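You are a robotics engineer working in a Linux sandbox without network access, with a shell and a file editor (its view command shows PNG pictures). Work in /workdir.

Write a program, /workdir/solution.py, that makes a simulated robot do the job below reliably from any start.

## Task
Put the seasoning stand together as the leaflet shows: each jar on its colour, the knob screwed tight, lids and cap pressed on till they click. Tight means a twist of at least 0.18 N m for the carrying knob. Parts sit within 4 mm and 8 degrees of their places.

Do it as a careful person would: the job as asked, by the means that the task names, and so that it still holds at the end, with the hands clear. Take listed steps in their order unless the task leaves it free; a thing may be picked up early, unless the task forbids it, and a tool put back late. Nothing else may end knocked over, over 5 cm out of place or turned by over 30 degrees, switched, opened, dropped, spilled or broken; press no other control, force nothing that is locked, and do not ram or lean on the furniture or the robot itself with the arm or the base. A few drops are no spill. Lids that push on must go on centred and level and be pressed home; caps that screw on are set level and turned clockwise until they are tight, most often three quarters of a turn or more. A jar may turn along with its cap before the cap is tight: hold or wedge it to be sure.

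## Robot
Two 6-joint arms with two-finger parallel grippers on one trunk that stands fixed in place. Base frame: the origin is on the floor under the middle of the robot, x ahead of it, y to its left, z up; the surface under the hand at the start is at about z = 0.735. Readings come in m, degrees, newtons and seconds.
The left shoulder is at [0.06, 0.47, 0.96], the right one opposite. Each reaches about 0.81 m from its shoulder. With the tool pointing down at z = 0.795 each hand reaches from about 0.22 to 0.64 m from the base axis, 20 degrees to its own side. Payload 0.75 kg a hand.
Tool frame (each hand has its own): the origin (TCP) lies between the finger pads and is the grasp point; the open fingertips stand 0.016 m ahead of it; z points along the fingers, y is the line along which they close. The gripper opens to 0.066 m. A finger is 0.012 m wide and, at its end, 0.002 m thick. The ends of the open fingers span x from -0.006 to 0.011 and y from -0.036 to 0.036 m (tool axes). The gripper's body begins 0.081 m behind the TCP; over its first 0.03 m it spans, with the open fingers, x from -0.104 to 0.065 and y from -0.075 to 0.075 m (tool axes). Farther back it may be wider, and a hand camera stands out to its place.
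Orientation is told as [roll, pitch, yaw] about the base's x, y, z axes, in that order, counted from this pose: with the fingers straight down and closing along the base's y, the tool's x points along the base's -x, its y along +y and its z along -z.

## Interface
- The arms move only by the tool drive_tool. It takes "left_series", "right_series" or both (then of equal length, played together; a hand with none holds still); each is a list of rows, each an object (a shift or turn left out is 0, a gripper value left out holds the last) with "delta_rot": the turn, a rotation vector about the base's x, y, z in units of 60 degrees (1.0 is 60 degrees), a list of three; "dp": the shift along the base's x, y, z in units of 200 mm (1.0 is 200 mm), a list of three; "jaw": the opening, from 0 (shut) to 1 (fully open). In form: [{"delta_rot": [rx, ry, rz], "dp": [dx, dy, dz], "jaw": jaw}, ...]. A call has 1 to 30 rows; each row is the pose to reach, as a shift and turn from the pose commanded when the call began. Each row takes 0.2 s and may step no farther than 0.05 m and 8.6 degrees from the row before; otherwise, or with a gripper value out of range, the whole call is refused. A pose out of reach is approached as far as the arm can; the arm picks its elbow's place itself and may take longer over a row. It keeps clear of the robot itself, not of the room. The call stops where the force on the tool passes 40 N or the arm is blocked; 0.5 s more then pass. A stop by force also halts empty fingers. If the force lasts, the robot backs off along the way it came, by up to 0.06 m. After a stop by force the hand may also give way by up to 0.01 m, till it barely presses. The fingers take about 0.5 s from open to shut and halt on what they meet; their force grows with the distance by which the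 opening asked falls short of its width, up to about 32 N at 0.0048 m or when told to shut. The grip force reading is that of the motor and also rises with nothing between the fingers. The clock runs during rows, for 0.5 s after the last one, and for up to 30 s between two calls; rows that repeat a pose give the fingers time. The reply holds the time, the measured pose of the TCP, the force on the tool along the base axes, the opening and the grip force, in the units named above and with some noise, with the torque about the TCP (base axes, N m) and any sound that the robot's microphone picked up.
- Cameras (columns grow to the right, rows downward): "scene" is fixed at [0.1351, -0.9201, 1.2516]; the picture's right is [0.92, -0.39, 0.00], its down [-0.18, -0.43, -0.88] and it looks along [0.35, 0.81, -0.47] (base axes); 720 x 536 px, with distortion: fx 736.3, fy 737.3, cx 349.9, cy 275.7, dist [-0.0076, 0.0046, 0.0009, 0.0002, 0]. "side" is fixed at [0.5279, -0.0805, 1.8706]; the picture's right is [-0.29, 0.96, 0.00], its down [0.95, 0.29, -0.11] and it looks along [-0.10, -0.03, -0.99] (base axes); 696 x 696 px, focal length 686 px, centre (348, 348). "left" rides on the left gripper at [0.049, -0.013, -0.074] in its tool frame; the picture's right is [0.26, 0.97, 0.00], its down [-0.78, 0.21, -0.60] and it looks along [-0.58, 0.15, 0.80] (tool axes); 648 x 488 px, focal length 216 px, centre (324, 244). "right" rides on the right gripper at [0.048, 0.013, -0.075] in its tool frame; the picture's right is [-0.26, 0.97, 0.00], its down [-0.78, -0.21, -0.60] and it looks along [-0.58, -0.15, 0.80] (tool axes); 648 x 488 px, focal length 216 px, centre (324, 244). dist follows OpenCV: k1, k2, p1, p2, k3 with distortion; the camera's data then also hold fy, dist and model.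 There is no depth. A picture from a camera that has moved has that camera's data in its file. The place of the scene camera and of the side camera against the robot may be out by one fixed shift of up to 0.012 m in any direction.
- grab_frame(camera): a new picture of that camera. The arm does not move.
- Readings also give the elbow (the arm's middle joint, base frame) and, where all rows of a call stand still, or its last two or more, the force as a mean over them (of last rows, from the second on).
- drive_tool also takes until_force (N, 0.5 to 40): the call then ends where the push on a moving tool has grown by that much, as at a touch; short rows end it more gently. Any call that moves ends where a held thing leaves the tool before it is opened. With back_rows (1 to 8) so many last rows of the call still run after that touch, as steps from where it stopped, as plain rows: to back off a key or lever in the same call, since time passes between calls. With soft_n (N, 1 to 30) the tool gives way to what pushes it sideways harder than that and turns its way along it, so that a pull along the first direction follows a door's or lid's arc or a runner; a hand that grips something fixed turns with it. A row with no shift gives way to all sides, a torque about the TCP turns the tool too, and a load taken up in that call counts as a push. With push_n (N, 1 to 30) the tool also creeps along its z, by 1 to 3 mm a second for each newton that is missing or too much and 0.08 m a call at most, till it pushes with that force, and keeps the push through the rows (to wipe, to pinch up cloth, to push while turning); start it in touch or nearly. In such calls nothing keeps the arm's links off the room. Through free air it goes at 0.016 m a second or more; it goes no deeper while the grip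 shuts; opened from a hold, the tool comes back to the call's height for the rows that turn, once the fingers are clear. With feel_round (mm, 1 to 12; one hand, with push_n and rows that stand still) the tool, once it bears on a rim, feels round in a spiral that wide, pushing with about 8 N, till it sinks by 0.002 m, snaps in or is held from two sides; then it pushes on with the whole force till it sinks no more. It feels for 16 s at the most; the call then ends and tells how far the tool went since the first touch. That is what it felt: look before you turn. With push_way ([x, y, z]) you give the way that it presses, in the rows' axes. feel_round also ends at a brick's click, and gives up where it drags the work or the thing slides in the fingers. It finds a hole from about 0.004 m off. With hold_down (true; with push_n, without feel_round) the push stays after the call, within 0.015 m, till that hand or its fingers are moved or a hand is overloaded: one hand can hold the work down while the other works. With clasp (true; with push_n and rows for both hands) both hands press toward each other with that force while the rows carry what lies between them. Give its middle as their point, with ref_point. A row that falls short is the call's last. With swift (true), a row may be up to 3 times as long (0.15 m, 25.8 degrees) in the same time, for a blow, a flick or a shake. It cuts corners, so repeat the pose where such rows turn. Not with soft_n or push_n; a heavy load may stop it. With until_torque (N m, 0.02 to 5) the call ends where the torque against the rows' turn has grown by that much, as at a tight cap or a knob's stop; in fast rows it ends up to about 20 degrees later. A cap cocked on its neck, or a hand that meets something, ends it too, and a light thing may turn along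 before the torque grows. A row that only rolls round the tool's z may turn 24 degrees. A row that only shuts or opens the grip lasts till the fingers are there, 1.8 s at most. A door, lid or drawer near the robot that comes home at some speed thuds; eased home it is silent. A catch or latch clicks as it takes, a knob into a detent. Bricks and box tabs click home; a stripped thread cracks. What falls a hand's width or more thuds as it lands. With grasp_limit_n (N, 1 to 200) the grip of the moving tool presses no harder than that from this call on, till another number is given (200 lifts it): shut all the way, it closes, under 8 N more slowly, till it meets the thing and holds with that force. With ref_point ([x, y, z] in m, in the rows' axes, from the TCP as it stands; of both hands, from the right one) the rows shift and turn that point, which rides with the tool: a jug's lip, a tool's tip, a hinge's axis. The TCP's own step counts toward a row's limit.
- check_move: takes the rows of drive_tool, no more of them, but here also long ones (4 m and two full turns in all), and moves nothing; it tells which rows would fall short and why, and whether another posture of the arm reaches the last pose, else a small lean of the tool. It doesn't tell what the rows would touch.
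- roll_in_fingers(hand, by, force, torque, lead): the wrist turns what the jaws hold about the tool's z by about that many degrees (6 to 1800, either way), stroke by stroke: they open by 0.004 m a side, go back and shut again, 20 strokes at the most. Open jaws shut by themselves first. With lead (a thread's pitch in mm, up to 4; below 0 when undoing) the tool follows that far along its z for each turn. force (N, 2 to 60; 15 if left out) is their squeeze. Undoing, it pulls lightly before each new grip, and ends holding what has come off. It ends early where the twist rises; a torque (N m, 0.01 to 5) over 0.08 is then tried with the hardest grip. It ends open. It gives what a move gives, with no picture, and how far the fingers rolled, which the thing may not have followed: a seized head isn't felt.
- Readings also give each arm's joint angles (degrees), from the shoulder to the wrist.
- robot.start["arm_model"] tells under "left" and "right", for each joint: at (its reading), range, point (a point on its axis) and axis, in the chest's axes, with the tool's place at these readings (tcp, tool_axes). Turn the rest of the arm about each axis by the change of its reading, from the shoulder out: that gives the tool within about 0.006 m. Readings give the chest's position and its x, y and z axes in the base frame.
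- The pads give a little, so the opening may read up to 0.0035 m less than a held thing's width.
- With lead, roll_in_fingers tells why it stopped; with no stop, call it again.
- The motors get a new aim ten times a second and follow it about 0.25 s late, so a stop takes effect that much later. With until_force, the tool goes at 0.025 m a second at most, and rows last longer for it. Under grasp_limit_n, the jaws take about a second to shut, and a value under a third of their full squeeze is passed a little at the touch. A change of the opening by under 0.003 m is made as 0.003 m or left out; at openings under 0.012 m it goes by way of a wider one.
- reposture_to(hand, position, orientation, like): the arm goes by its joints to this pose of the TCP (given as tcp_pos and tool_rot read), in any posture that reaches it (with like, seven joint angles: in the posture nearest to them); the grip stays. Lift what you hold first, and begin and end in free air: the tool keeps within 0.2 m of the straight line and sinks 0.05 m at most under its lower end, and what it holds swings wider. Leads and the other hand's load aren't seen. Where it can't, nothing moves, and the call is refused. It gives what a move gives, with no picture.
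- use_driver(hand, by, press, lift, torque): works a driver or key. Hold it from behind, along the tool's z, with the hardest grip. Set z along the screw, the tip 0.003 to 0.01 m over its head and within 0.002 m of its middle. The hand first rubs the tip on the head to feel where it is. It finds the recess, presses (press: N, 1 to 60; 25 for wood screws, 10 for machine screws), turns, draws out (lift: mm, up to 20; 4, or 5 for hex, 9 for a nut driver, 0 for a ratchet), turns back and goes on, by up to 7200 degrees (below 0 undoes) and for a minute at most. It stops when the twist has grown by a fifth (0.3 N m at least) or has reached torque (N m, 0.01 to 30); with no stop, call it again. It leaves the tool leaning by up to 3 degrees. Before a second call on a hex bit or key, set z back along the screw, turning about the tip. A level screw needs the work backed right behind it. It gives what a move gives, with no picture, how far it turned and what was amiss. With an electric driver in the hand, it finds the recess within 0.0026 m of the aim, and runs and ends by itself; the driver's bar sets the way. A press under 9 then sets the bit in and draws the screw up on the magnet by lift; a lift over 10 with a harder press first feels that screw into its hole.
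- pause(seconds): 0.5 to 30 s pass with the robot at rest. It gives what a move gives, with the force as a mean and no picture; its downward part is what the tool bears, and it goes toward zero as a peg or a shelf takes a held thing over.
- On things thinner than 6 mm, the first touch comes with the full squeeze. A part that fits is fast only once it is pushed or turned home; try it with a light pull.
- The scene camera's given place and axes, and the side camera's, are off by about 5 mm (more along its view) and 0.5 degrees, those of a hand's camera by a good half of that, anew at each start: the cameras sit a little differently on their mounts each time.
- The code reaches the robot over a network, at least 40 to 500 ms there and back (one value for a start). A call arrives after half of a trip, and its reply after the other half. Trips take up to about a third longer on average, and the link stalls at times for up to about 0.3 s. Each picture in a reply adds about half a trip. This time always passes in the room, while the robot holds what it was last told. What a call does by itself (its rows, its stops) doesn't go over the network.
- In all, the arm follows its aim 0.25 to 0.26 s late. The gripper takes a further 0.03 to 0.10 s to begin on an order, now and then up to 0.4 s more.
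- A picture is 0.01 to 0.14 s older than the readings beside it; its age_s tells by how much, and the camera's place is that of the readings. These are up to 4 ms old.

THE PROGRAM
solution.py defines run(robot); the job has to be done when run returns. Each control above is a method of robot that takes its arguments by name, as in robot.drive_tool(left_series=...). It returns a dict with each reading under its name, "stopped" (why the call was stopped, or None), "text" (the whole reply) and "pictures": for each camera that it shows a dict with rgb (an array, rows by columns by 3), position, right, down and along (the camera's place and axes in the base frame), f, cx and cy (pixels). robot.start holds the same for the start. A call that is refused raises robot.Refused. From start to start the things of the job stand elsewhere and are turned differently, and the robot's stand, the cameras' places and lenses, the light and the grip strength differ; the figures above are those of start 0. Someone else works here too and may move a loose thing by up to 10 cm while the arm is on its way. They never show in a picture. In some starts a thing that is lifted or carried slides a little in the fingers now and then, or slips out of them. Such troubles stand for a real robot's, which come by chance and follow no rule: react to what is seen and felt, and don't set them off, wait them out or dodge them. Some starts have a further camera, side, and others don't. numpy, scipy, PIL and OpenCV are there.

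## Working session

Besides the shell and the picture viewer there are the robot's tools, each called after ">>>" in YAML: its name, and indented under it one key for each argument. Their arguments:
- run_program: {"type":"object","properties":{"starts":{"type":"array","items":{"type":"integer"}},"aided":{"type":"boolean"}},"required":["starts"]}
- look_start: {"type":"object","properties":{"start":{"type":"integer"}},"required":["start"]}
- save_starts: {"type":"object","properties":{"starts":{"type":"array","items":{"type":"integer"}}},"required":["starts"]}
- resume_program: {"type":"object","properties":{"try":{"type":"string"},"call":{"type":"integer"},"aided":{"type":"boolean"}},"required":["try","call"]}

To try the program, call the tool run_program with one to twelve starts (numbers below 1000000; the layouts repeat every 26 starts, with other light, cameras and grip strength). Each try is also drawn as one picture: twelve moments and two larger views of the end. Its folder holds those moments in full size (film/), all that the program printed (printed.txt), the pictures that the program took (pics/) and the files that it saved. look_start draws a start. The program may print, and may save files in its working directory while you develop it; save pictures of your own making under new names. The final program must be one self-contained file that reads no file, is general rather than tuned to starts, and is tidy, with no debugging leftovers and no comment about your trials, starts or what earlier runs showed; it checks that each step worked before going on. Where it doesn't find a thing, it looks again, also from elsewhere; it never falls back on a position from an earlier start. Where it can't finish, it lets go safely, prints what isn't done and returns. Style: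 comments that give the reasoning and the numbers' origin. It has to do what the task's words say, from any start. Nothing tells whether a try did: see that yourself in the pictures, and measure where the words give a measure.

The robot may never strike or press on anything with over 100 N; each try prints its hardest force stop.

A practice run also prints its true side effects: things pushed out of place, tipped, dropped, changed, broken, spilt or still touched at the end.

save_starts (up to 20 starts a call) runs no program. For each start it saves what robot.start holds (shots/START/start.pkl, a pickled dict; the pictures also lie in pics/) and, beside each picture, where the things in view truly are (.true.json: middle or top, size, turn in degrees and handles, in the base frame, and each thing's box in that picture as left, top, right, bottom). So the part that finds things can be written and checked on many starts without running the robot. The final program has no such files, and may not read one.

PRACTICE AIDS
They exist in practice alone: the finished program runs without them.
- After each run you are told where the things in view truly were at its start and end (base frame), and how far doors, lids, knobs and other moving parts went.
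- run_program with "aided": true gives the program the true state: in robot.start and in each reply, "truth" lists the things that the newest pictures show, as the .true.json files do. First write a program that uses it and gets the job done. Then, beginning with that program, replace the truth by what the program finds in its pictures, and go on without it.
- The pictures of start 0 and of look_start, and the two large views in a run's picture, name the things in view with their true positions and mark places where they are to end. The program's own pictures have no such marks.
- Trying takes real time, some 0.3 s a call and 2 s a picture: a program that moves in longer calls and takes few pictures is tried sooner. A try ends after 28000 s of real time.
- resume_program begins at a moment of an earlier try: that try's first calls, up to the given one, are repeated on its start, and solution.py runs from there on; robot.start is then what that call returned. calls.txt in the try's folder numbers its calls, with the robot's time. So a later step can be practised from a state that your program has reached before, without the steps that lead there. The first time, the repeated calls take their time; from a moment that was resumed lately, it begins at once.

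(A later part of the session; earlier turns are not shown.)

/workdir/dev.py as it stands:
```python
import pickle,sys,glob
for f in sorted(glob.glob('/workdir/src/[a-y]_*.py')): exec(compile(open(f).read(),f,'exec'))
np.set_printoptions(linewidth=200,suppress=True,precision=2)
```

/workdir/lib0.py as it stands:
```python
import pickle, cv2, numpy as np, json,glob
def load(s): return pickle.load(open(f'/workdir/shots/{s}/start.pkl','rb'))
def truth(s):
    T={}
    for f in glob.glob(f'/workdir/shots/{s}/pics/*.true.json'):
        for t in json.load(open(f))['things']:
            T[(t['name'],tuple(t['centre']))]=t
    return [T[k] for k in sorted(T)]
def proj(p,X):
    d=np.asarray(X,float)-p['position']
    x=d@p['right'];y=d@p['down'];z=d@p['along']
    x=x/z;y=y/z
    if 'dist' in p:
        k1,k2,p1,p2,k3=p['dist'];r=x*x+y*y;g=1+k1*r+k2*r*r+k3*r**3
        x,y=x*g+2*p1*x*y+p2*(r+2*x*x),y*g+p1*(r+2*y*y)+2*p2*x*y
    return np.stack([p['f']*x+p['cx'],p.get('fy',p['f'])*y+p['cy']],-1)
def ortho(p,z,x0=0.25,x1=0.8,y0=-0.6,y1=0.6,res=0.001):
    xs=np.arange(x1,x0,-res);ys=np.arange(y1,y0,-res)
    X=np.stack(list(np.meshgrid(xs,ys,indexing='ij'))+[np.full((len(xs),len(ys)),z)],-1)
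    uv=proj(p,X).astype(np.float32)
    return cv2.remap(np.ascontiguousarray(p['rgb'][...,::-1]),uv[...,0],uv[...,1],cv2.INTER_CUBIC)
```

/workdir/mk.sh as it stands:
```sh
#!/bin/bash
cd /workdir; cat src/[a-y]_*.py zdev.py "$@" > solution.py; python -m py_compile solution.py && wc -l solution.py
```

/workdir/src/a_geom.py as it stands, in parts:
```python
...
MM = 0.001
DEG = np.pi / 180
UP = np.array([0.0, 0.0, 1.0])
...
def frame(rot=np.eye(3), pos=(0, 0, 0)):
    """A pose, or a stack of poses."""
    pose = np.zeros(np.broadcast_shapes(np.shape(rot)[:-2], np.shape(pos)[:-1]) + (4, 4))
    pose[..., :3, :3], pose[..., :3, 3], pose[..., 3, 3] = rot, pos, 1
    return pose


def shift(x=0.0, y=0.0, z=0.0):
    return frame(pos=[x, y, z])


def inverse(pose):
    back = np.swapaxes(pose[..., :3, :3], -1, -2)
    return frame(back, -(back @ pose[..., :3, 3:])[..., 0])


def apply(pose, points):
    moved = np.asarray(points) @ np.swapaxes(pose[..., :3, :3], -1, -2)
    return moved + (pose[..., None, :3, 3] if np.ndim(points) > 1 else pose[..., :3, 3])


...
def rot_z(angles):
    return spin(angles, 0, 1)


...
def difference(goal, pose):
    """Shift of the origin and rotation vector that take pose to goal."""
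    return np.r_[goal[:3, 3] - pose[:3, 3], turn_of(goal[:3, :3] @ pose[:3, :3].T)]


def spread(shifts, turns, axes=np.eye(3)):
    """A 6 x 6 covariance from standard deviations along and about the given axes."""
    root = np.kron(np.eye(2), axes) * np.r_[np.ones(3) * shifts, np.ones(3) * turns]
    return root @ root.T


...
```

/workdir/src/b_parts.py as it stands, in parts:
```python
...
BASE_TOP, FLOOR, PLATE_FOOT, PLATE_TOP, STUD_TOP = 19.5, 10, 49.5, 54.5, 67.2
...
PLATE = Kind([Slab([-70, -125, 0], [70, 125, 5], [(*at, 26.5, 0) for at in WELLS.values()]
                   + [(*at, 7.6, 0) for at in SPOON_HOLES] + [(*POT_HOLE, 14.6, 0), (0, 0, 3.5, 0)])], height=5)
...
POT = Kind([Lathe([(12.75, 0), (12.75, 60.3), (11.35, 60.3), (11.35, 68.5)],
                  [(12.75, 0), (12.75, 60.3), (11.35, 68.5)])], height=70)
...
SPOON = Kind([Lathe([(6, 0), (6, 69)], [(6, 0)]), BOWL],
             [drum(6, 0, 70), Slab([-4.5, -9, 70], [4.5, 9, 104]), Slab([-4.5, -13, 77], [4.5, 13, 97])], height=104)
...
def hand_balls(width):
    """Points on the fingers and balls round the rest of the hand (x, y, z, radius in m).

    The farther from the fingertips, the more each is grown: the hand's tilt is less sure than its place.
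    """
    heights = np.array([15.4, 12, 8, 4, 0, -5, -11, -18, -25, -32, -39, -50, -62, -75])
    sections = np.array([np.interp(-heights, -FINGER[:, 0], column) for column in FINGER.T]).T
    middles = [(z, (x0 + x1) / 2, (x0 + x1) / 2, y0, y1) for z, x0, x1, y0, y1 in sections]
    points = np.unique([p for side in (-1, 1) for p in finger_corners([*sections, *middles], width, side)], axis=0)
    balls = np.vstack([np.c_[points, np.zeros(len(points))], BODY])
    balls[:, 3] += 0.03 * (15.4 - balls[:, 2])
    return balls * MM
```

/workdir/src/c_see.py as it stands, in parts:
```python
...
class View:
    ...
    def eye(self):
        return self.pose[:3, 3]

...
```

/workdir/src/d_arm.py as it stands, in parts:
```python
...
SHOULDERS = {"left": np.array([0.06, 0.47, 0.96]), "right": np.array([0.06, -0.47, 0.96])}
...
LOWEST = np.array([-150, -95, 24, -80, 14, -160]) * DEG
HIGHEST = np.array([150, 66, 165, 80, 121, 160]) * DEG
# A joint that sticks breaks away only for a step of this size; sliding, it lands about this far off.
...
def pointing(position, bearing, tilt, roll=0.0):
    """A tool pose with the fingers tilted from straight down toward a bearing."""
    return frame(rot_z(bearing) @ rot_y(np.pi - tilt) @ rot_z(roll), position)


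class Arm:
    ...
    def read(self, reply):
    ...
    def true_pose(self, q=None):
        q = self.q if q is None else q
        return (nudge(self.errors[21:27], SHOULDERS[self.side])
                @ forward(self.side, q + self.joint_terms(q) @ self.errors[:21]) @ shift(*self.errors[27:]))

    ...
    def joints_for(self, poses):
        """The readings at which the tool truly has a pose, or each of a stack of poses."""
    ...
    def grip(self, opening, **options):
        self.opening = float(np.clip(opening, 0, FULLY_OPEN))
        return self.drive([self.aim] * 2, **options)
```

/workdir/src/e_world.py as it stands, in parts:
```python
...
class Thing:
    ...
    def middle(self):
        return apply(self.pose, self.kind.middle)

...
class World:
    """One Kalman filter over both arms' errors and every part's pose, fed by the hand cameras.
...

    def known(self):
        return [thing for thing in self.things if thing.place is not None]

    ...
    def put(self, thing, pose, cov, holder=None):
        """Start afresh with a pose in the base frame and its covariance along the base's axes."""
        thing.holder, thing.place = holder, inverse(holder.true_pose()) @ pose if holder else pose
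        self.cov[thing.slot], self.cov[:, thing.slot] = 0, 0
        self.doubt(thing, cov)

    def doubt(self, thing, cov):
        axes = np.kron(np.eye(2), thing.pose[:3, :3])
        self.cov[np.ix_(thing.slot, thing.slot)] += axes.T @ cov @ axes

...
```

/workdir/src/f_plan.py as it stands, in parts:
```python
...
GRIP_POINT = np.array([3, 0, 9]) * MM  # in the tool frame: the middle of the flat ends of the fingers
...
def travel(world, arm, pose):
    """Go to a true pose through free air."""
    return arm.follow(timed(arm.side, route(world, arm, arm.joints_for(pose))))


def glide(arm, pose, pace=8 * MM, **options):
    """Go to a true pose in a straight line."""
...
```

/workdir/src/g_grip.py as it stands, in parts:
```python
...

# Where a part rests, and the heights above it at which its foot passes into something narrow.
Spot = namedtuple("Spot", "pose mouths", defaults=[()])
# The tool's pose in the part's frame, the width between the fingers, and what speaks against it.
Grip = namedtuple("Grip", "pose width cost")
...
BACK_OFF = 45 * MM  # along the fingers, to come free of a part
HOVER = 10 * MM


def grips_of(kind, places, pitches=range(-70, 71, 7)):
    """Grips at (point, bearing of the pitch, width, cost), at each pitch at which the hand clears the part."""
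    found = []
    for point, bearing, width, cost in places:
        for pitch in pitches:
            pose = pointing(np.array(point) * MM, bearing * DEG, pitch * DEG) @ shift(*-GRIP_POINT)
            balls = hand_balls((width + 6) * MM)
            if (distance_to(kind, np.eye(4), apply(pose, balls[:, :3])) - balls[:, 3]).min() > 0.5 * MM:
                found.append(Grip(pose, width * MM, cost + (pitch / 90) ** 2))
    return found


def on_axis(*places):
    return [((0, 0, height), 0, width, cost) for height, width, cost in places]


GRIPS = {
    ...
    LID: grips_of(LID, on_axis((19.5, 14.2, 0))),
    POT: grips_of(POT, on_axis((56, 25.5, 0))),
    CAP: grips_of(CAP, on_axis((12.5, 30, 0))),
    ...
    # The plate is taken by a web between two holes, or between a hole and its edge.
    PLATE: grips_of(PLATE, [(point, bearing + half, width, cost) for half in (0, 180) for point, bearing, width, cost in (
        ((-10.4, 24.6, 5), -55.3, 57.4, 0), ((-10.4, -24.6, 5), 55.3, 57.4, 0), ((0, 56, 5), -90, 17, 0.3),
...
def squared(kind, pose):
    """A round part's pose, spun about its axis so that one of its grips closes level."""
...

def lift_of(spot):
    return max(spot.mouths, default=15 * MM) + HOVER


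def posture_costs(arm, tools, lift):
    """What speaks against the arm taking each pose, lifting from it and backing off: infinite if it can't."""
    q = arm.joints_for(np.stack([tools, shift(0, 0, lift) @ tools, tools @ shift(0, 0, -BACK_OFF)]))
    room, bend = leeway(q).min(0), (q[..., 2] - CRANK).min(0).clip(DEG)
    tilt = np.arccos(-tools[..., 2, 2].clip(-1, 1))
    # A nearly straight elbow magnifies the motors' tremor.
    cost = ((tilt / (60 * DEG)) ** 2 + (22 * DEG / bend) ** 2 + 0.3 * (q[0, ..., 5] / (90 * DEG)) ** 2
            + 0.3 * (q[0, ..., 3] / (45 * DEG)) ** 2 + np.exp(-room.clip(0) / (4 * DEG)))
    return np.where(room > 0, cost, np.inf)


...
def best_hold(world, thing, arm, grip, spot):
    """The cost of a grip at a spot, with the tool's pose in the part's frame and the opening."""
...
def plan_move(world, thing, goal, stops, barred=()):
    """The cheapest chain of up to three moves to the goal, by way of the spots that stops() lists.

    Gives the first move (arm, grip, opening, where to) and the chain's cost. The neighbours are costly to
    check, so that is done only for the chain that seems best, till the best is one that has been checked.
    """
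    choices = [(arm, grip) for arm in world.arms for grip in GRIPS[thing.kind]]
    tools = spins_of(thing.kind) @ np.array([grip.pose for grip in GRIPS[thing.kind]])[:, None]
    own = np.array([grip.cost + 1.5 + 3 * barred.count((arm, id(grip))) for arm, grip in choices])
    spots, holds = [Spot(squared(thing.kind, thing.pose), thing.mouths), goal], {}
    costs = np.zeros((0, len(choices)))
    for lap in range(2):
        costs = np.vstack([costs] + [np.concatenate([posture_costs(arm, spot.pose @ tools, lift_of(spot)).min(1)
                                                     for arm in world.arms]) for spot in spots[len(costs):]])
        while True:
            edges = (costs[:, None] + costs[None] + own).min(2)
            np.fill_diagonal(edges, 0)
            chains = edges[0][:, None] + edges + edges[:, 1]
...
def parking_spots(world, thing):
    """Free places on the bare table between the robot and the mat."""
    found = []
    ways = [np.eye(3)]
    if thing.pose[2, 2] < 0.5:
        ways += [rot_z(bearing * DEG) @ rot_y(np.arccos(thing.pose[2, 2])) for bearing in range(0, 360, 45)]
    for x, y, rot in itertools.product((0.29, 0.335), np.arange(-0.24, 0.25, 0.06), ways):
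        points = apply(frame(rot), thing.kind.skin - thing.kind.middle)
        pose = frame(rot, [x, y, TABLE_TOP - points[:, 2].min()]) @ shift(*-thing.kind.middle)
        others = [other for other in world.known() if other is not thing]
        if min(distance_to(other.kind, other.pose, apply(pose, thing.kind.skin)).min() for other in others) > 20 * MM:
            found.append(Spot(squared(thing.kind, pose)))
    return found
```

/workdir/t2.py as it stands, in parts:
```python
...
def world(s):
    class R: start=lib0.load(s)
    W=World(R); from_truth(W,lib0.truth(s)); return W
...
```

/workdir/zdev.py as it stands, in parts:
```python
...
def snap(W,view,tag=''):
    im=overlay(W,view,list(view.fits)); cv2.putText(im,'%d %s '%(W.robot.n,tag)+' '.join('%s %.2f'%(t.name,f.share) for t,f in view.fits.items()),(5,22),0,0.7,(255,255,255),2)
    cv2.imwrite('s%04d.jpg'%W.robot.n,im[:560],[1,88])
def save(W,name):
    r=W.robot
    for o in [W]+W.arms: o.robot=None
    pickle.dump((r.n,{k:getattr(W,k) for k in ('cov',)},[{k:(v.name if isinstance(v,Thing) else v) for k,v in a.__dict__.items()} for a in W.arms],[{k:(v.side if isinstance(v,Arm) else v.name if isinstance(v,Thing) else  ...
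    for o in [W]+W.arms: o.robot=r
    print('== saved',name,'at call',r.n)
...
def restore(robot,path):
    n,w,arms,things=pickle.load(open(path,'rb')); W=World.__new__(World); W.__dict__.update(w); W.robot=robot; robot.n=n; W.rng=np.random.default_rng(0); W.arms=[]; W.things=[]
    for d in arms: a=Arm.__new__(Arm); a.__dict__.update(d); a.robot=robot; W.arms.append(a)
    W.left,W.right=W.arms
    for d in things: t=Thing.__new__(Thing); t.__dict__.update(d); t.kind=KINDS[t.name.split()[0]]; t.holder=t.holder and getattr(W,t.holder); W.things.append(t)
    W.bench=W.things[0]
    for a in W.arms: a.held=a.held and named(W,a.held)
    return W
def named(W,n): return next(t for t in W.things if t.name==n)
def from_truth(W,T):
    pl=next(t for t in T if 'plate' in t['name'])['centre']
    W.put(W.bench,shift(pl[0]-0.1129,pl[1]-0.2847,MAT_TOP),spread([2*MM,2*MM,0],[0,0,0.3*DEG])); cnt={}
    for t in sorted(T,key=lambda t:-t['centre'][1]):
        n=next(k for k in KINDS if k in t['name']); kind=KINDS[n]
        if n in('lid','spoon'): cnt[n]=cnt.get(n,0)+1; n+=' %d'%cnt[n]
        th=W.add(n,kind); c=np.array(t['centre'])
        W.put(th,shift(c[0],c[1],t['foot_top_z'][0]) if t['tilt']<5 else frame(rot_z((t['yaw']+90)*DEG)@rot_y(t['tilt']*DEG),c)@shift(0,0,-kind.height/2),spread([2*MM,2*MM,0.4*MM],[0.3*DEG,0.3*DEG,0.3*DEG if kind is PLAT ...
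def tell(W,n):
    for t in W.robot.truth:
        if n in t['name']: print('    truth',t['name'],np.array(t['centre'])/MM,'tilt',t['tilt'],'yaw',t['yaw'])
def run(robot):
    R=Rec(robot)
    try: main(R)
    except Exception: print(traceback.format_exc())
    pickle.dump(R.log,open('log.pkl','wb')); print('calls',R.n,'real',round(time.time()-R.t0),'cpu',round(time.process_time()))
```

```bash
cd /workdir && export OMP_NUM_THREADS=1 OPENBLAS_NUM_THREADS=1 && python - <<'E'
p='src/g_grip.py'; s=open(p).read()
a=s.index("    PLATE: grips_of"); b=s.index("}\n",a)
s=s[:a]+"""    PLATE: grips_of(PLATE, [((x, side * y, 5), side * bearing + half, width, cost) for side in (-1, 1) for half in (0, 180)
                            for x, y, bearing, width, cost in ((-10.4, 24.6, -55.3, 57.4, 0), (0, 56, -90, 17, 0.3),
                                                               (-35, 0, 0, 59, 0.1), (-35, 103.7, 0, 42.5, 0.8))],
                    range(0, 51, 5)),
"""+s[b:]
open(p,'w').write(s)
p='src/d_arm.py'; s=open(p).read()
s=s.replace("HIGHEST = np.array([150, 66,","HIGHEST = np.array([150, 67.5,")
open(p,'w').write(s)
E
python t2.py 1 13 7 9
```

```text
{'plate': 156, 'spacer': 21, 'knob': 25, 'sugar': 63, 'chilli': 63, 'pickle': 63, 'peanut': 63, 'lid': 21, 'pot': 21, 'cap': 21, 'spoon': 240}
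start 1
  spacer right at[ 0.  0. 19.] pitch 7 q[ 40.  29. 111.   9.  36. -58.] op 38 cost 2.6 to [482. -56. 764.] z1.0 0.1s
  plate left at[-10.  25.   5.] pitch 25 q[-17.  45.  81. -26.  37.  56.] op 66 cost 2.7 to [482. -56. 794.] z1.0 0.0s
  knob right at[ 0.  0. 79.] pitch 20 q[28. 29. 97.  1. 35. -3.] op 49 cost 2.1 to [482. -56. 800.] z1.0 0.0s
  sugar right at[ 0.  0. 65.] pitch 7 q[  4.  18. 117.  -1.  38.   5.] op 66 cost 2.1 to [ 447. -112.  755.] z1.0 0.5s
  chilli right at[ 0.  0. 65.] pitch -21 q[34. 32. 96.  1. 72.  3.] op 66 cost 3.3 to [447.   0. 755.] z1.0 0.5s
  pickle right at[ 0.  0. 65.] pitch 14 q[  7.  29.  97.   3.  40. -10.] op 66 cost 3.1 to [ 517. -112.  755.] z1.0 0.8s
  peanut right at[ 0.  0. 58.] pitch 7 q[19. 35. 88. -1. 50.  4.] op 66 cost 5.6 to [ 335. -120.  735.] z1.0 1.6s
  peanut left at[ 0.  0. 65.] pitch 35 q[-66.  50.  68.   7.  28. -12.] op 66 cost 3.9 to [517.   0. 755.] z1.0 0.7s
  lid 1 right at[ 0.  0. 20.] pitch 28 q[31. 64. 44. -0. 45.  1.] op 30 cost 4.3 to [447.   0. 818.] z1.0 0.2s
  lid 2 right at[ 0.  0. 19.] pitch 14 q[22. 57. 54.  2. 55. -9.] op 30 cost 6.1 to [335. -60. 735.] z1.0 0.7s
  lid 2 left at[ 0.  0. 20.] pitch 28 q[-63.  47.  79.   3.  25.  -6.] op 30 cost 3.7 to [517.   0. 818.] z1.0 0.2s
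  lid 3 right at[ 0.  0. 19.] pitch 14 q[16. 51. 66. -0. 49.  1.] op 30 cost 3.0 to [ 517. -112.  818.] z1.0 0.2s
  lid 4 right at[ 0.  0. 20.] pitch 7 q[ 2. 53. 60. -0. 60.  2.] op 30 cost 2.7 to [ 447. -112.  818.] z1.0 0.3s
  spoon 4 right at[ 0.  0. 61.] pitch 42 q[57. 63. 43.  4. 32. -5.] op 28 cost 5.0 to [ 517. -164.  755.] z1.0 0.3s
  spoon 3 left at[ 0.  0. 61.] pitch 7 q[-33.  31.  93.  -6.  50.  45.] op 28 cost 6.4 to [447.  52. 755.] z1.0 1.7s
  spoon 3 right at[ 0.  0. 61.] pitch 21 q[ 51.  59.  41.  10.  61. -27.] op 28 cost 4.1 to [ 447. -164.  755.] z1.0 0.1s
  spoon 2 left at[ 0.  0. 61.] pitch 14 q[-24.  25. 106. -17.  41.  63.] op 28 cost 3.3 to [517.  52. 755.] z1.0 0.1s
  spoon 1 left at[ 0.  0. 61.] pitch 7 q[-19.  24. 108.  -8.  45.  62.] op 28 cost 2.3 to [447.  52. 755.] z1.0 0.1s
  pot left at[ 0.  0. 56.] pitch 49 q[-32.  63.  47. -25.  24.  32.] op 41 cost 8.2 to [436. -56. 755.] z1.0 1.2s
start 13
  spacer right at[ 0.  0. 19.] pitch 7 q[ 31.  26. 117.  -0.  30.   1.] op 38 cost 2.6 to [ 532. -106.  764.] z1.0 0.1s
  plate NONE 1.8s
  knob right at[ 0.  0. 50.] pitch -70 q[ 25.  58.  53. -15.  73. 109.] op 31 cost 6.3 to [ 532. -106.  800.] z1.0 0.9s
  sugar right at[ 0.  0. 65.] pitch 7 q[ -8.  19. 114.   1.  40.  -9.] op 66 cost 2.2 to [ 497. -162.  755.] z1.0 0.4s
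  chilli right at[ 0.  0. 65.] pitch 21 q[  9.  20. 116.   5.  23. -11.] op 66 cost 2.9 to [497. -50. 755.] z1.0 0.3s
  pickle right at[ 0.  0. 65.] pitch 14 q[  2.  32.  92.   5.  42. -16.] op 66 cost 3.4 to [ 567. -162.  755.] z1.0 0.7s
  peanut right at[ 0.  0. 65.] pitch -21 q[ 4. 48. 65. 22. 73. 71.] op 66 cost 6.5 to [567. -50. 755.] z1.0 1.0s
  lid 1 right at[ 0.  0. 20.] pitch 28 q[24. 65. 42.  4. 46. -8.] op 23 cost 5.1 to [497. -50. 818.] z1.0 0.3s
  lid 2 right at[ 0.  0. 19.] pitch 42 q[ 11.  54.  70.  50.  29. -73.] op 30 cost 6.4 to [567. -50. 818.] z1.0 0.3s
  lid 3 right at[ 0.  0. 20.] pitch 21 q[  7.  55.  58.   4.  45. -11.] op 30 cost 3.3 to [ 567. -162.  818.] z1.0 0.1s
  lid 4 right at[ 0.  0. 19.] pitch 14 q[ -1.  57.  55. -14.  62. -26.] op 30 cost 3.3 to [ 497. -162.  818.] z1.0 0.4s
  spoon 4 right at[ 0.  0. 61.] pitch 42 q[ 50.  59.  50.  13.  30. -19.] op 28 cost 4.5 to [ 567. -214.  755.] z1.0 0.0s
  spoon 3 left at[ 0.  0. 61.] pitch 7 q[-35.  43.  72.  -3.  59.  26.] op 28 cost 6.8 to [495.  89. 745.] z1.0 0.7s
  spoon 3 right at[ 0.  0. 61.] pitch 42 q[ 50.  59.  50.  13.  30. -19.] op 28 cost 4.6 to [ 497. -214.  755.] z1.0 0.1s
  spoon 2 left at[ 0.  0. 61.] pitch 7 q[-30.  37.  83.  -4.  54.  33.] op 28 cost 5.7 to [495.  89. 745.] z1.0 0.3s
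  spoon 2 left at[ 0.  0. 61.] pitch 35 q[-47.  39.  88.  40.  29. -63.] op 28 cost 3.7 to [567.   2. 755.] z1.0 0.0s
  spoon 1 left at[ 0.  0. 61.] pitch 21 q[-19.  28. 102. -24.  36.  58.] op 28 cost 2.9 to [497.   2. 755.] z1.0 0.0s
  pot NONE 0.2s
start 7
  spacer left at[ 0.  0. 19.] pitch 7 q[-60.  52.  66.  -0.  56.   0.] op 38 cost 2.3 to [482. 144. 764.] z1.0 0.1s
  plate left at[-35.   0.   5.] pitch 5 q[-5. 41. 84.  1. 50. -5.] op 66 cost 2.0 to [482. 144. 794.] z1.0 0.1s
  knob left at[ 0.  0. 79.] pitch 30 q[-49.  55.  49.   3.  46.  -5.] op 49 cost 2.7 to [482. 144. 800.] z1.0 0.0s
  sugar right at[ 0.  0. 65.] pitch 35 q[ 22.  20. 118.   9.  21. -17.] op 66 cost 3.1 to [447.  88. 755.] z1.0 0.1s
  chilli right at[ 0.  0. 58.] pitch 7 q[41. 39. 80.  1. 54. -4.] op 66 cost 3.9 to [290.   0. 735.] z1.0 0.9s
  chilli left at[ 0.  0. 65.] pitch 7 q[-64.  40.  79.   1.  54.  -4.] op 66 cost 2.2 to [447. 200. 755.] z1.0 0.5s
  pickle right at[ 0.  0. 58.] pitch 14 q[30. 38. 82.  0. 46. -0.] op 66 cost 6.2 to [290.  60. 735.] z1.0 1.6s
  pickle left at[ 0.  0. 65.] pitch -7 q[-61.  39.  80.  -0.  68.  -1.] op 66 cost 4.2 to [517.  88. 755.] z1.0 1.1s
  peanut right at[ 0.  0. 58.] pitch 14 q[38. 48. 63. -2. 55.  9.] op 66 cost 4.5 to [290.  60. 735.] z1.0 1.2s
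  peanut left at[ 0.  0. 65.] pitch -7 q[-61.  39.  80.  -0.  68.  -1.] op 66 cost 2.4 to [517. 200. 755.] z1.0 0.9s
  lid 1 NONE 0.8s
  lid 2 right at[ 0.  0. 20.] pitch 35 q[ 38.  63.  48.   7.  35. -12.] op 30 cost 6.1 to [335. 120. 735.] z1.0 0.4s
  lid 2 left at[ 0.  0. 20.] pitch 0 q[-52.  36.  96.   0.  48.  -7.] op 30 cost 2.4 to [517. 200. 818.] z1.0 0.3s
  lid 3 right at[ 0.  0. 19.] pitch 42 q[ 37.  56.  65. -38.  24.  52.] op 30 cost 5.4 to [517.  88. 818.] z1.0 0.2s
  lid 4 right at[ 0.  0. 20.] pitch 28 q[ 23.  48.  75.   7.  29. -12.] op 30 cost 4.2 to [447.  88. 818.] z1.0 0.1s
  spoon 4 left at[ 0.  0. 61.] pitch 14 q[-13.  22. 112. -19.  41.  76.] op 28 cost 5.4 to [517.  36. 755.] z1.0 0.5s
  spoon 3 left at[ 0.  0. 61.] pitch 7 q[ -7.  21. 112.  -9.  45.  74.] op 28 cost 2.5 to [447.  36. 755.] z1.0 0.1s
  spoon 2 left at[ 0.  0. 61.] pitch 0 q[ -2.  21. 111.  -0.  47.  73.] op 28 cost 2.2 to [517. 252. 755.] z1.0 0.1s
  spoon 1 left at[ 0.  0. 61.] pitch 0 q[  7.  22. 111.  -0.  48.  82.] op 28 cost 2.2 to [447. 252. 755.] z1.0 0.2s
  pot left at[ 0.  0. 56.] pitch -42 q[-14.  58.  54. -46.  64. -84.] op 41 cost 9.4 to [436. 144. 755.] z1.0 1.7s
start 9
  spacer right at[ 0.  0. 19.] pitch 7 q[ 31.  28. 111.   3.  34. -17.] op 38 cost 2.2 to [ 482. -106.  764.] z1.0 0.1s
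  plate left at[-35. 104.   5.] pitch 15 q[-23.  42.  85.   9.  40. -29.] op 58 cost 3.5 to [ 482. -106.  794.] z1.0 0.0s
  knob right at[ 0.  0. 79.] pitch 10 q[23. 30. 92. -2. 48. 10.] op 49 cost 1.9 to [ 482. -106.  800.] z1.0 0.0s
  sugar right at[ 0.  0. 65.] pitch 56 q[  5.  33. 114. -61.  42. -27.] op 66 cost 5.7 to [ 447. -162.  755.] z1.0 3.7s
  chilli right at[ 0.  0. 58.] pitch 7 q[ 26.  11. 133.   1.  29.  -5.] op 66 cost 2.6 to [447. -50. 755.] z1.0 0.6s
  pickle right at[ 0.  0. 65.] pitch -7 q[ 2. 38. 80.  0. 69.  2.] op 66 cost 2.6 to [ 517. -162.  755.] z1.0 0.8s
  peanut right at[ 0.  0. 65.] pitch -14 q[12. 45. 67.  3. 81. 11.] op 66 cost 5.5 to [517. -50. 755.] z1.0 1.4s
  lid 1 right at[ 0.  0. 20.] pitch 21 q[27. 57. 55.  2. 47. -4.] op 30 cost 3.4 to [447. -50. 818.] z1.0 0.2s
  lid 2 right at[ 0.  0. 19.] pitch 14 q[20. 61. 46. -1. 59.  5.] op 30 cost 3.7 to [517. -50. 818.] z1.0 0.1s
  lid 3 right at[ 0.  0. 20.] pitch 7 q[12. 50. 66.  0. 57. -3.] op 30 cost 2.7 to [ 517. -162.  818.] z1.0 0.2s
  lid 4 right at[ 0.  0. 20.] pitch 7 q[-2. 51. 65.  0. 57. -3.] op 30 cost 2.6 to [ 447. -162.  818.] z1.0 0.4s
  spoon 4 right at[ 0.  0. 61.] pitch 28 q[55. 60. 42.  3. 50. -7.] op 28 cost 3.5 to [ 517. -214.  755.] z1.0 0.0s
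  spoon 3 left at[ 0.  0. 61.] pitch 7 q[-39.  36.  86.  -3.  52.  23.] op 28 cost 5.5 to [445.  89. 745.] z1.0 0.5s
  spoon 3 right at[ 0.  0. 61.] pitch 28 q[55. 61. 42.  3. 50. -7.] op 28 cost 3.6 to [ 447. -214.  755.] z1.0 0.0s
  spoon 2 left at[ 0.  0. 61.] pitch 0 q[-34.  33.  89.  -0.  57.  26.] op 28 cost 4.8 to [445.  89. 745.] z1.0 0.4s
  spoon 2 left at[ 0.  0. 61.] pitch 28 q[-48.  33.  95.  19.  26. -33.] op 28 cost 2.9 to [517.   2. 755.] z1.0 0.0s
  spoon 1 left at[ 0.  0. 61.] pitch 14 q[-23.  25. 107. -17.  41.  65.] op 28 cost 2.6 to [447.   2. 755.] z1.0 0.0s
  pot NONE 0.1s
```

```bash
cd /workdir && export OMP_NUM_THREADS=1 OPENBLAS_NUM_THREADS=1 && python - <<'E'
p='src/g_grip.py'; s=open(p).read()
a=s.index("# Where a part rests, and"); b=s.index("# The tool's pose in the part's frame")
s=s[:a]+s[b:]
s=s.replace('''HOVER = 10 * MM

''','''HOVER = 10 * MM


class Spot:
    """Where a part is let go: a pose on another thing, and the mouths (thing, point) that its foot passes on the way."""

    def __init__(self, on, offset, mouths=()):
        self.on, self.offset, self.mouths = on, offset, mouths

    @property
    def pose(self):
        return self.on.pose @ self.offset

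    @property
    def lift(self):
        """How far the part has to rise to be free."""
        return max([apply(on.pose, point)[2] - self.pose[2, 3] for on, point in self.mouths], default=15 * MM) + HOVER

''')
a=s.index("def lift_of"); b=s.index("def posture_costs")
s=s[:a]+s[b:]
s=s.replace("lift_of(spot)","spot.lift")
s=s.replace("[Spot(squared(thing.kind, thing.pose), thing.mouths), goal]","[Spot(thing, inverse(thing.pose) @ squared(thing.kind, thing.pose), thing.mouths), goal]")
s=s.replace("found.append(Spot(squared(thing.kind, pose)))","found.append(Spot(world.bench, inverse(world.bench.pose) @ squared(thing.kind, pose)))")
s=s.replace("POT: grips_of(POT, on_axis((56, 25.5, 0))),","POT: grips_of(POT, on_axis((55, 25.5, 0), (66, 22.7, 0.3))),")
open(p,'w').write(s)
p='src/b_parts.py'; s=open(p).read()
s=s.replace("balls[:, 3] += 0.03 * (15.4","balls[:, 3] += 0.022 * (15.4")
open(p,'w').write(s)
E
cat > src/h_hand.py <<'E'


# ---------------------------------------------------------------- taking and setting down

class Missed(Exception):
    """A part isn't where it was thought to be, or didn't go where it should."""


def rest(world, arm):
    """Out of the other hand's way, high over the arm's own side."""
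    pose = pointing(SHOULDERS[arm.side] + [0.27, 0, 0.03], 0, 0)
    if np.linalg.norm(difference(pose, arm.true_pose())[:3]) > 30 * MM:
        travel(world, arm, pose)


def check(world, arm, thing, *others):
    """Look at a part, which has to be about where it is expected."""
    if arm.held is thing and arm.width < arm.held_width - 4 * MM:
        raise Missed(f"the {thing.name} slipped out of the fingers")
    view = world.look(arm, *others, thing)
    if view.fits[thing].share < 0.5:
        raise Missed(f"the {thing.name} isn't seen where it was")
    return view


def take(world, thing, move):
    """Come up to a part along the fingers, looking on the way, grip it and lift it free."""
    arm = move.arm

    def tool(back=0.0):
        return thing.pose @ move.tool @ shift(0, 0, -back)

    rest(world, world.other(arm))
    arm.opening = move.opening
    travel(world, arm, tool(BACK_OFF))
    for back in (22 * MM, 0):
        check(world, arm, thing)
        glide(arm, tool(back))
    check(world, arm, thing)
    settle(arm, tool())
    lift = Spot(thing, np.eye(4), thing.mouths).lift
    arm.grip(0)
    if abs(arm.width - move.grip.width) > 6 * MM:
        raise Missed(f"the fingers didn't close on the {thing.name} as they should")
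    # The fingers have pushed the part to their middle.
    pose = arm.true_pose()
    aside = apply(inverse(pose) @ tool(), GRIP_POINT)[1]
    world.put(thing, frame(pos=-aside * pose[:3, 1]) @ thing.pose, spread(1.2 * MM, 1.5 * DEG), arm)
    arm.held, arm.held_width, thing.mouths = thing, arm.width, ()
    glide(arm, shift(0, 0, lift) @ pose)
    world.doubt(thing, spread(1 * MM, 2 * DEG))
    check(world, arm, thing)


class Carry:
    """A part in a hand on its way to a spot."""

    def __init__(self, world, thing, move):
        self.world, self.thing, self.arm, self.spot = world, thing, move.arm, move.to
        _, hold, self.opening = best_hold(world, thing, self.arm, Grip(inverse(thing.place), move.grip.width, 0), self.spot)
        self.spin = hold @ thing.place

    def tool(self, foot):
        """The tool's pose that has the part square to its spot, with its foot at a point."""
        return frame((self.spot.pose @ self.spin)[:3, :3], foot) @ inverse(self.thing.place)

    def look(self, shaken=0.3):
        self.world.doubt(self.thing, spread(shaken * MM, 2 * shaken * DEG))
        others = dict.fromkeys(on for on, _ in self.spot.mouths if on is not self.world.bench)
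        return check(self.world, self.arm, self.thing, *others)

    def settle(self, foot, within):
        return settle(self.arm, self.tool(foot), self.thing.place[:3, 3], np.array([within, within, 1.2 * MM]))

    def approach(self):
        travel(self.world, self.arm, self.tool(self.spot.pose[:3, 3] + self.spot.lift * UP))
        self.look(1.0)

    def enter(self, on, point, depth=5 * MM):
        """Bring the foot into a mouth. The arm is too coarse to be sure of that, so it pecks till it is in."""
        for attempt in range(10):
            aside = 0.12 * MM * attempt * rot_z(2.4 * attempt)[0]
            for _ in range(2):
                self.settle(apply(on.pose, point) + aside + 2.5 * MM * UP, 0.6 * MM)
                self.look()
                if np.linalg.norm((apply(on.pose, point) + aside - self.thing.pose[:3, 3])[:2]) < 0.7 * MM:
                    break
            before = (self.thing.pose[:3, 3] - apply(on.pose, point)) / MM
            glide(self.arm, self.tool(apply(on.pose, point) + aside - depth * UP), pace=4 * MM, touching=True)
            mid = (self.thing.pose[:3, 3] - apply(on.pose, point)) / MM
            self.look()
            print('   peck', attempt, self.world.robot.n, before, mid, (self.thing.pose[:3, 3] - apply(on.pose, point)) / MM, np.arcsin(self.thing.pose[:2, 2]) / DEG)
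            if (apply(on.pose, point) - self.thing.pose[:3, 3])[2] > 2 * MM:
                return
            glide(self.arm, self.tool(apply(on.pose, point) + 3 * MM * UP), touching=True)
        raise Missed(f"the {self.thing.name} doesn't go in")

    def lower(self):
        glide(self.arm, self.tool(self.spot.pose[:3, 3]), pace=6 * MM, touching=True)

    def let_go(self, fall=0.0):
        arm, thing = self.arm, self.thing
        pose = shift(0, 0, -fall) @ thing.pose
        arm.grip(self.opening)
        self.world.put(thing, pose, spread(1 * MM, 1.5 * DEG))
        arm.held, thing.mouths = None, self.spot.mouths
        glide(arm, arm.true_pose() @ shift(0, 0, -BACK_OFF))
        check(self.world, arm, thing)
E
python - <<'E'
p='/workdir/src/e_world.py'; s=open(p).read()
s=s.replace("    def known(self):","    def other(self, arm):\n        return self.left if arm is self.right else self.right\n\n    def known(self):")
open(p,'w').write(s)
p='/workdir/zdev.py'; s=open(p).read()
s=s.replace("{k:(v.side if isinstance(v,Arm) else v.name if isinstance(v,Thing) else v) for k,v in t.__dict__.items() if k!='kind'}","{k:(v.side if isinstance(v,Arm) else v.name if isinstance(v,Thing) else [(o.name,p) for o,p in v] if k=='mouths' else v) for k,v in t.__dict__.items() if k!='kind'}")
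s=s.replace("    W.bench=W.things[0]\n","    W.bench=W.things[0]\n    for t in W.things: t.mouths=[(named(W,o),p) for o,p in t.mouths]\n")
s=s.replace("def run(robot):","""_look=World.look
def _look2(W,a,*th):
    v=_look(W,a,*th); snap(W,v); return v
World.look=_look2
def inhand(t):
    p=t.place; return 'foot %s axis %s'%(p[:3,3]/MM,np.arcsin(p[:3,2])/DEG)
def rel(W,t):
    p=inverse(W.bench.pose)@t.pose; return '%s foot %s tilt %s'%(t.name,p[:3,3]/MM,np.arcsin(p[:2,2])/DEG)+(' yaw %.1f'%(np.arctan2(p[1,0],p[0,0])/DEG) if t.kind in (PLATE,SPOON) else '')
def desc(t,m):
    if m is None: return 'NONE'
    T=t.pose@m.tool; q=m.arm.joints_for(T); gp=apply(m.grip.pose,GRIP_POINT)
    return '%s: %s at%s pitch %d q%s op %d cost %.1f to %s z%.1f'%(t.name,m.arm.side,(gp/MM).round(),round(np.arcsin(-m.grip.pose[2,0])/DEG),(q/DEG).round(),m.opening/MM,m.cost,(m.to.pose[:3,3]/MM).round(),m.to.pose[2,2])
def run(robot):""")
s=s.replace("spread([2*MM,2*MM,0.4*MM],[0.3*DEG,0.3*DEG,0.3*DEG if kind is PLATE else 0]))","spread([2*MM,2*MM,0.4*MM],[0.3*DEG,0.3*DEG,0.3*DEG if kind is PLATE else 0]) if t['tilt']<5 else spread(2*MM,3*DEG))")
open(p,'w').write(s)
E
cat > x3.py <<'E'
def mm(*v): return np.array(v,float)*MM
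def job(W,t,goal,fall=0,release=True):
    m=plan_move(W,t,goal,lambda:parking_spots(W,t)); print(W.robot.n,desc(t,m))
    take(W,t,m); print('  held',W.robot.n,inhand(t),m.arm.width)
    c=Carry(W,t,m); c.approach(); print('  over',W.robot.n,inhand(t),rel(W,t))
    for on,p in m.to.mouths: c.enter(on,p)
    if release:
        c.lower(); c.let_go(fall if m.to is goal else 0); print('  done',W.robot.n,rel(W,t)); tell(W,t.name.split()[0])
    return c if m.to is goal else job(W,t,goal,fall,release)
def main(R):
    W=World(R); from_truth(W,R.truth); B=W.bench
    for a,sg in ((W.left,-1),(W.right,1)):
        rest(W,W.other(a))
        for p,b in (([0.40,B.pose[1,3]-sg*0.08,0.96],40),([0.40,B.pose[1,3]-sg*0.2,0.93],10)): travel(W,a,pointing(p,sg*b*DEG,5*DEG)); W.look(a)
    stud=[(B,mm(0,0,STUD_TOP))]
    job(W,named(W,'spacer'),Spot(B,shift(*mm(0,0,BASE_TOP+2)),stud),2*MM)
    job(W,named(W,'plate'),Spot(B,shift(*mm(0,0,PLATE_FOOT)),stud))
    save(W,'plate')
    t=named(W,'knob'); c=job(W,t,Spot(B,shift(*mm(0,0,STUD_TOP+3))),release=False)
    c.settle(apply(B.pose,mm(0,0,STUD_TOP+3)),0.6*MM); c.look(); c.settle(apply(B.pose,mm(0,0,STUD_TOP+3)),0.6*MM); c.look(); print(rel(W,t))
    save(W,'knob')
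    for z in (65,62,58):
        glide(c.arm,c.tool(apply(B.pose,mm(0,0,z))),touching=True); print(z,rel(W,t),c.arm.force); c.look(); print('   ',rel(W,t))
    save(W,'knob2')
E
./mk.sh x3.py
```

```text
1300 solution.py
```

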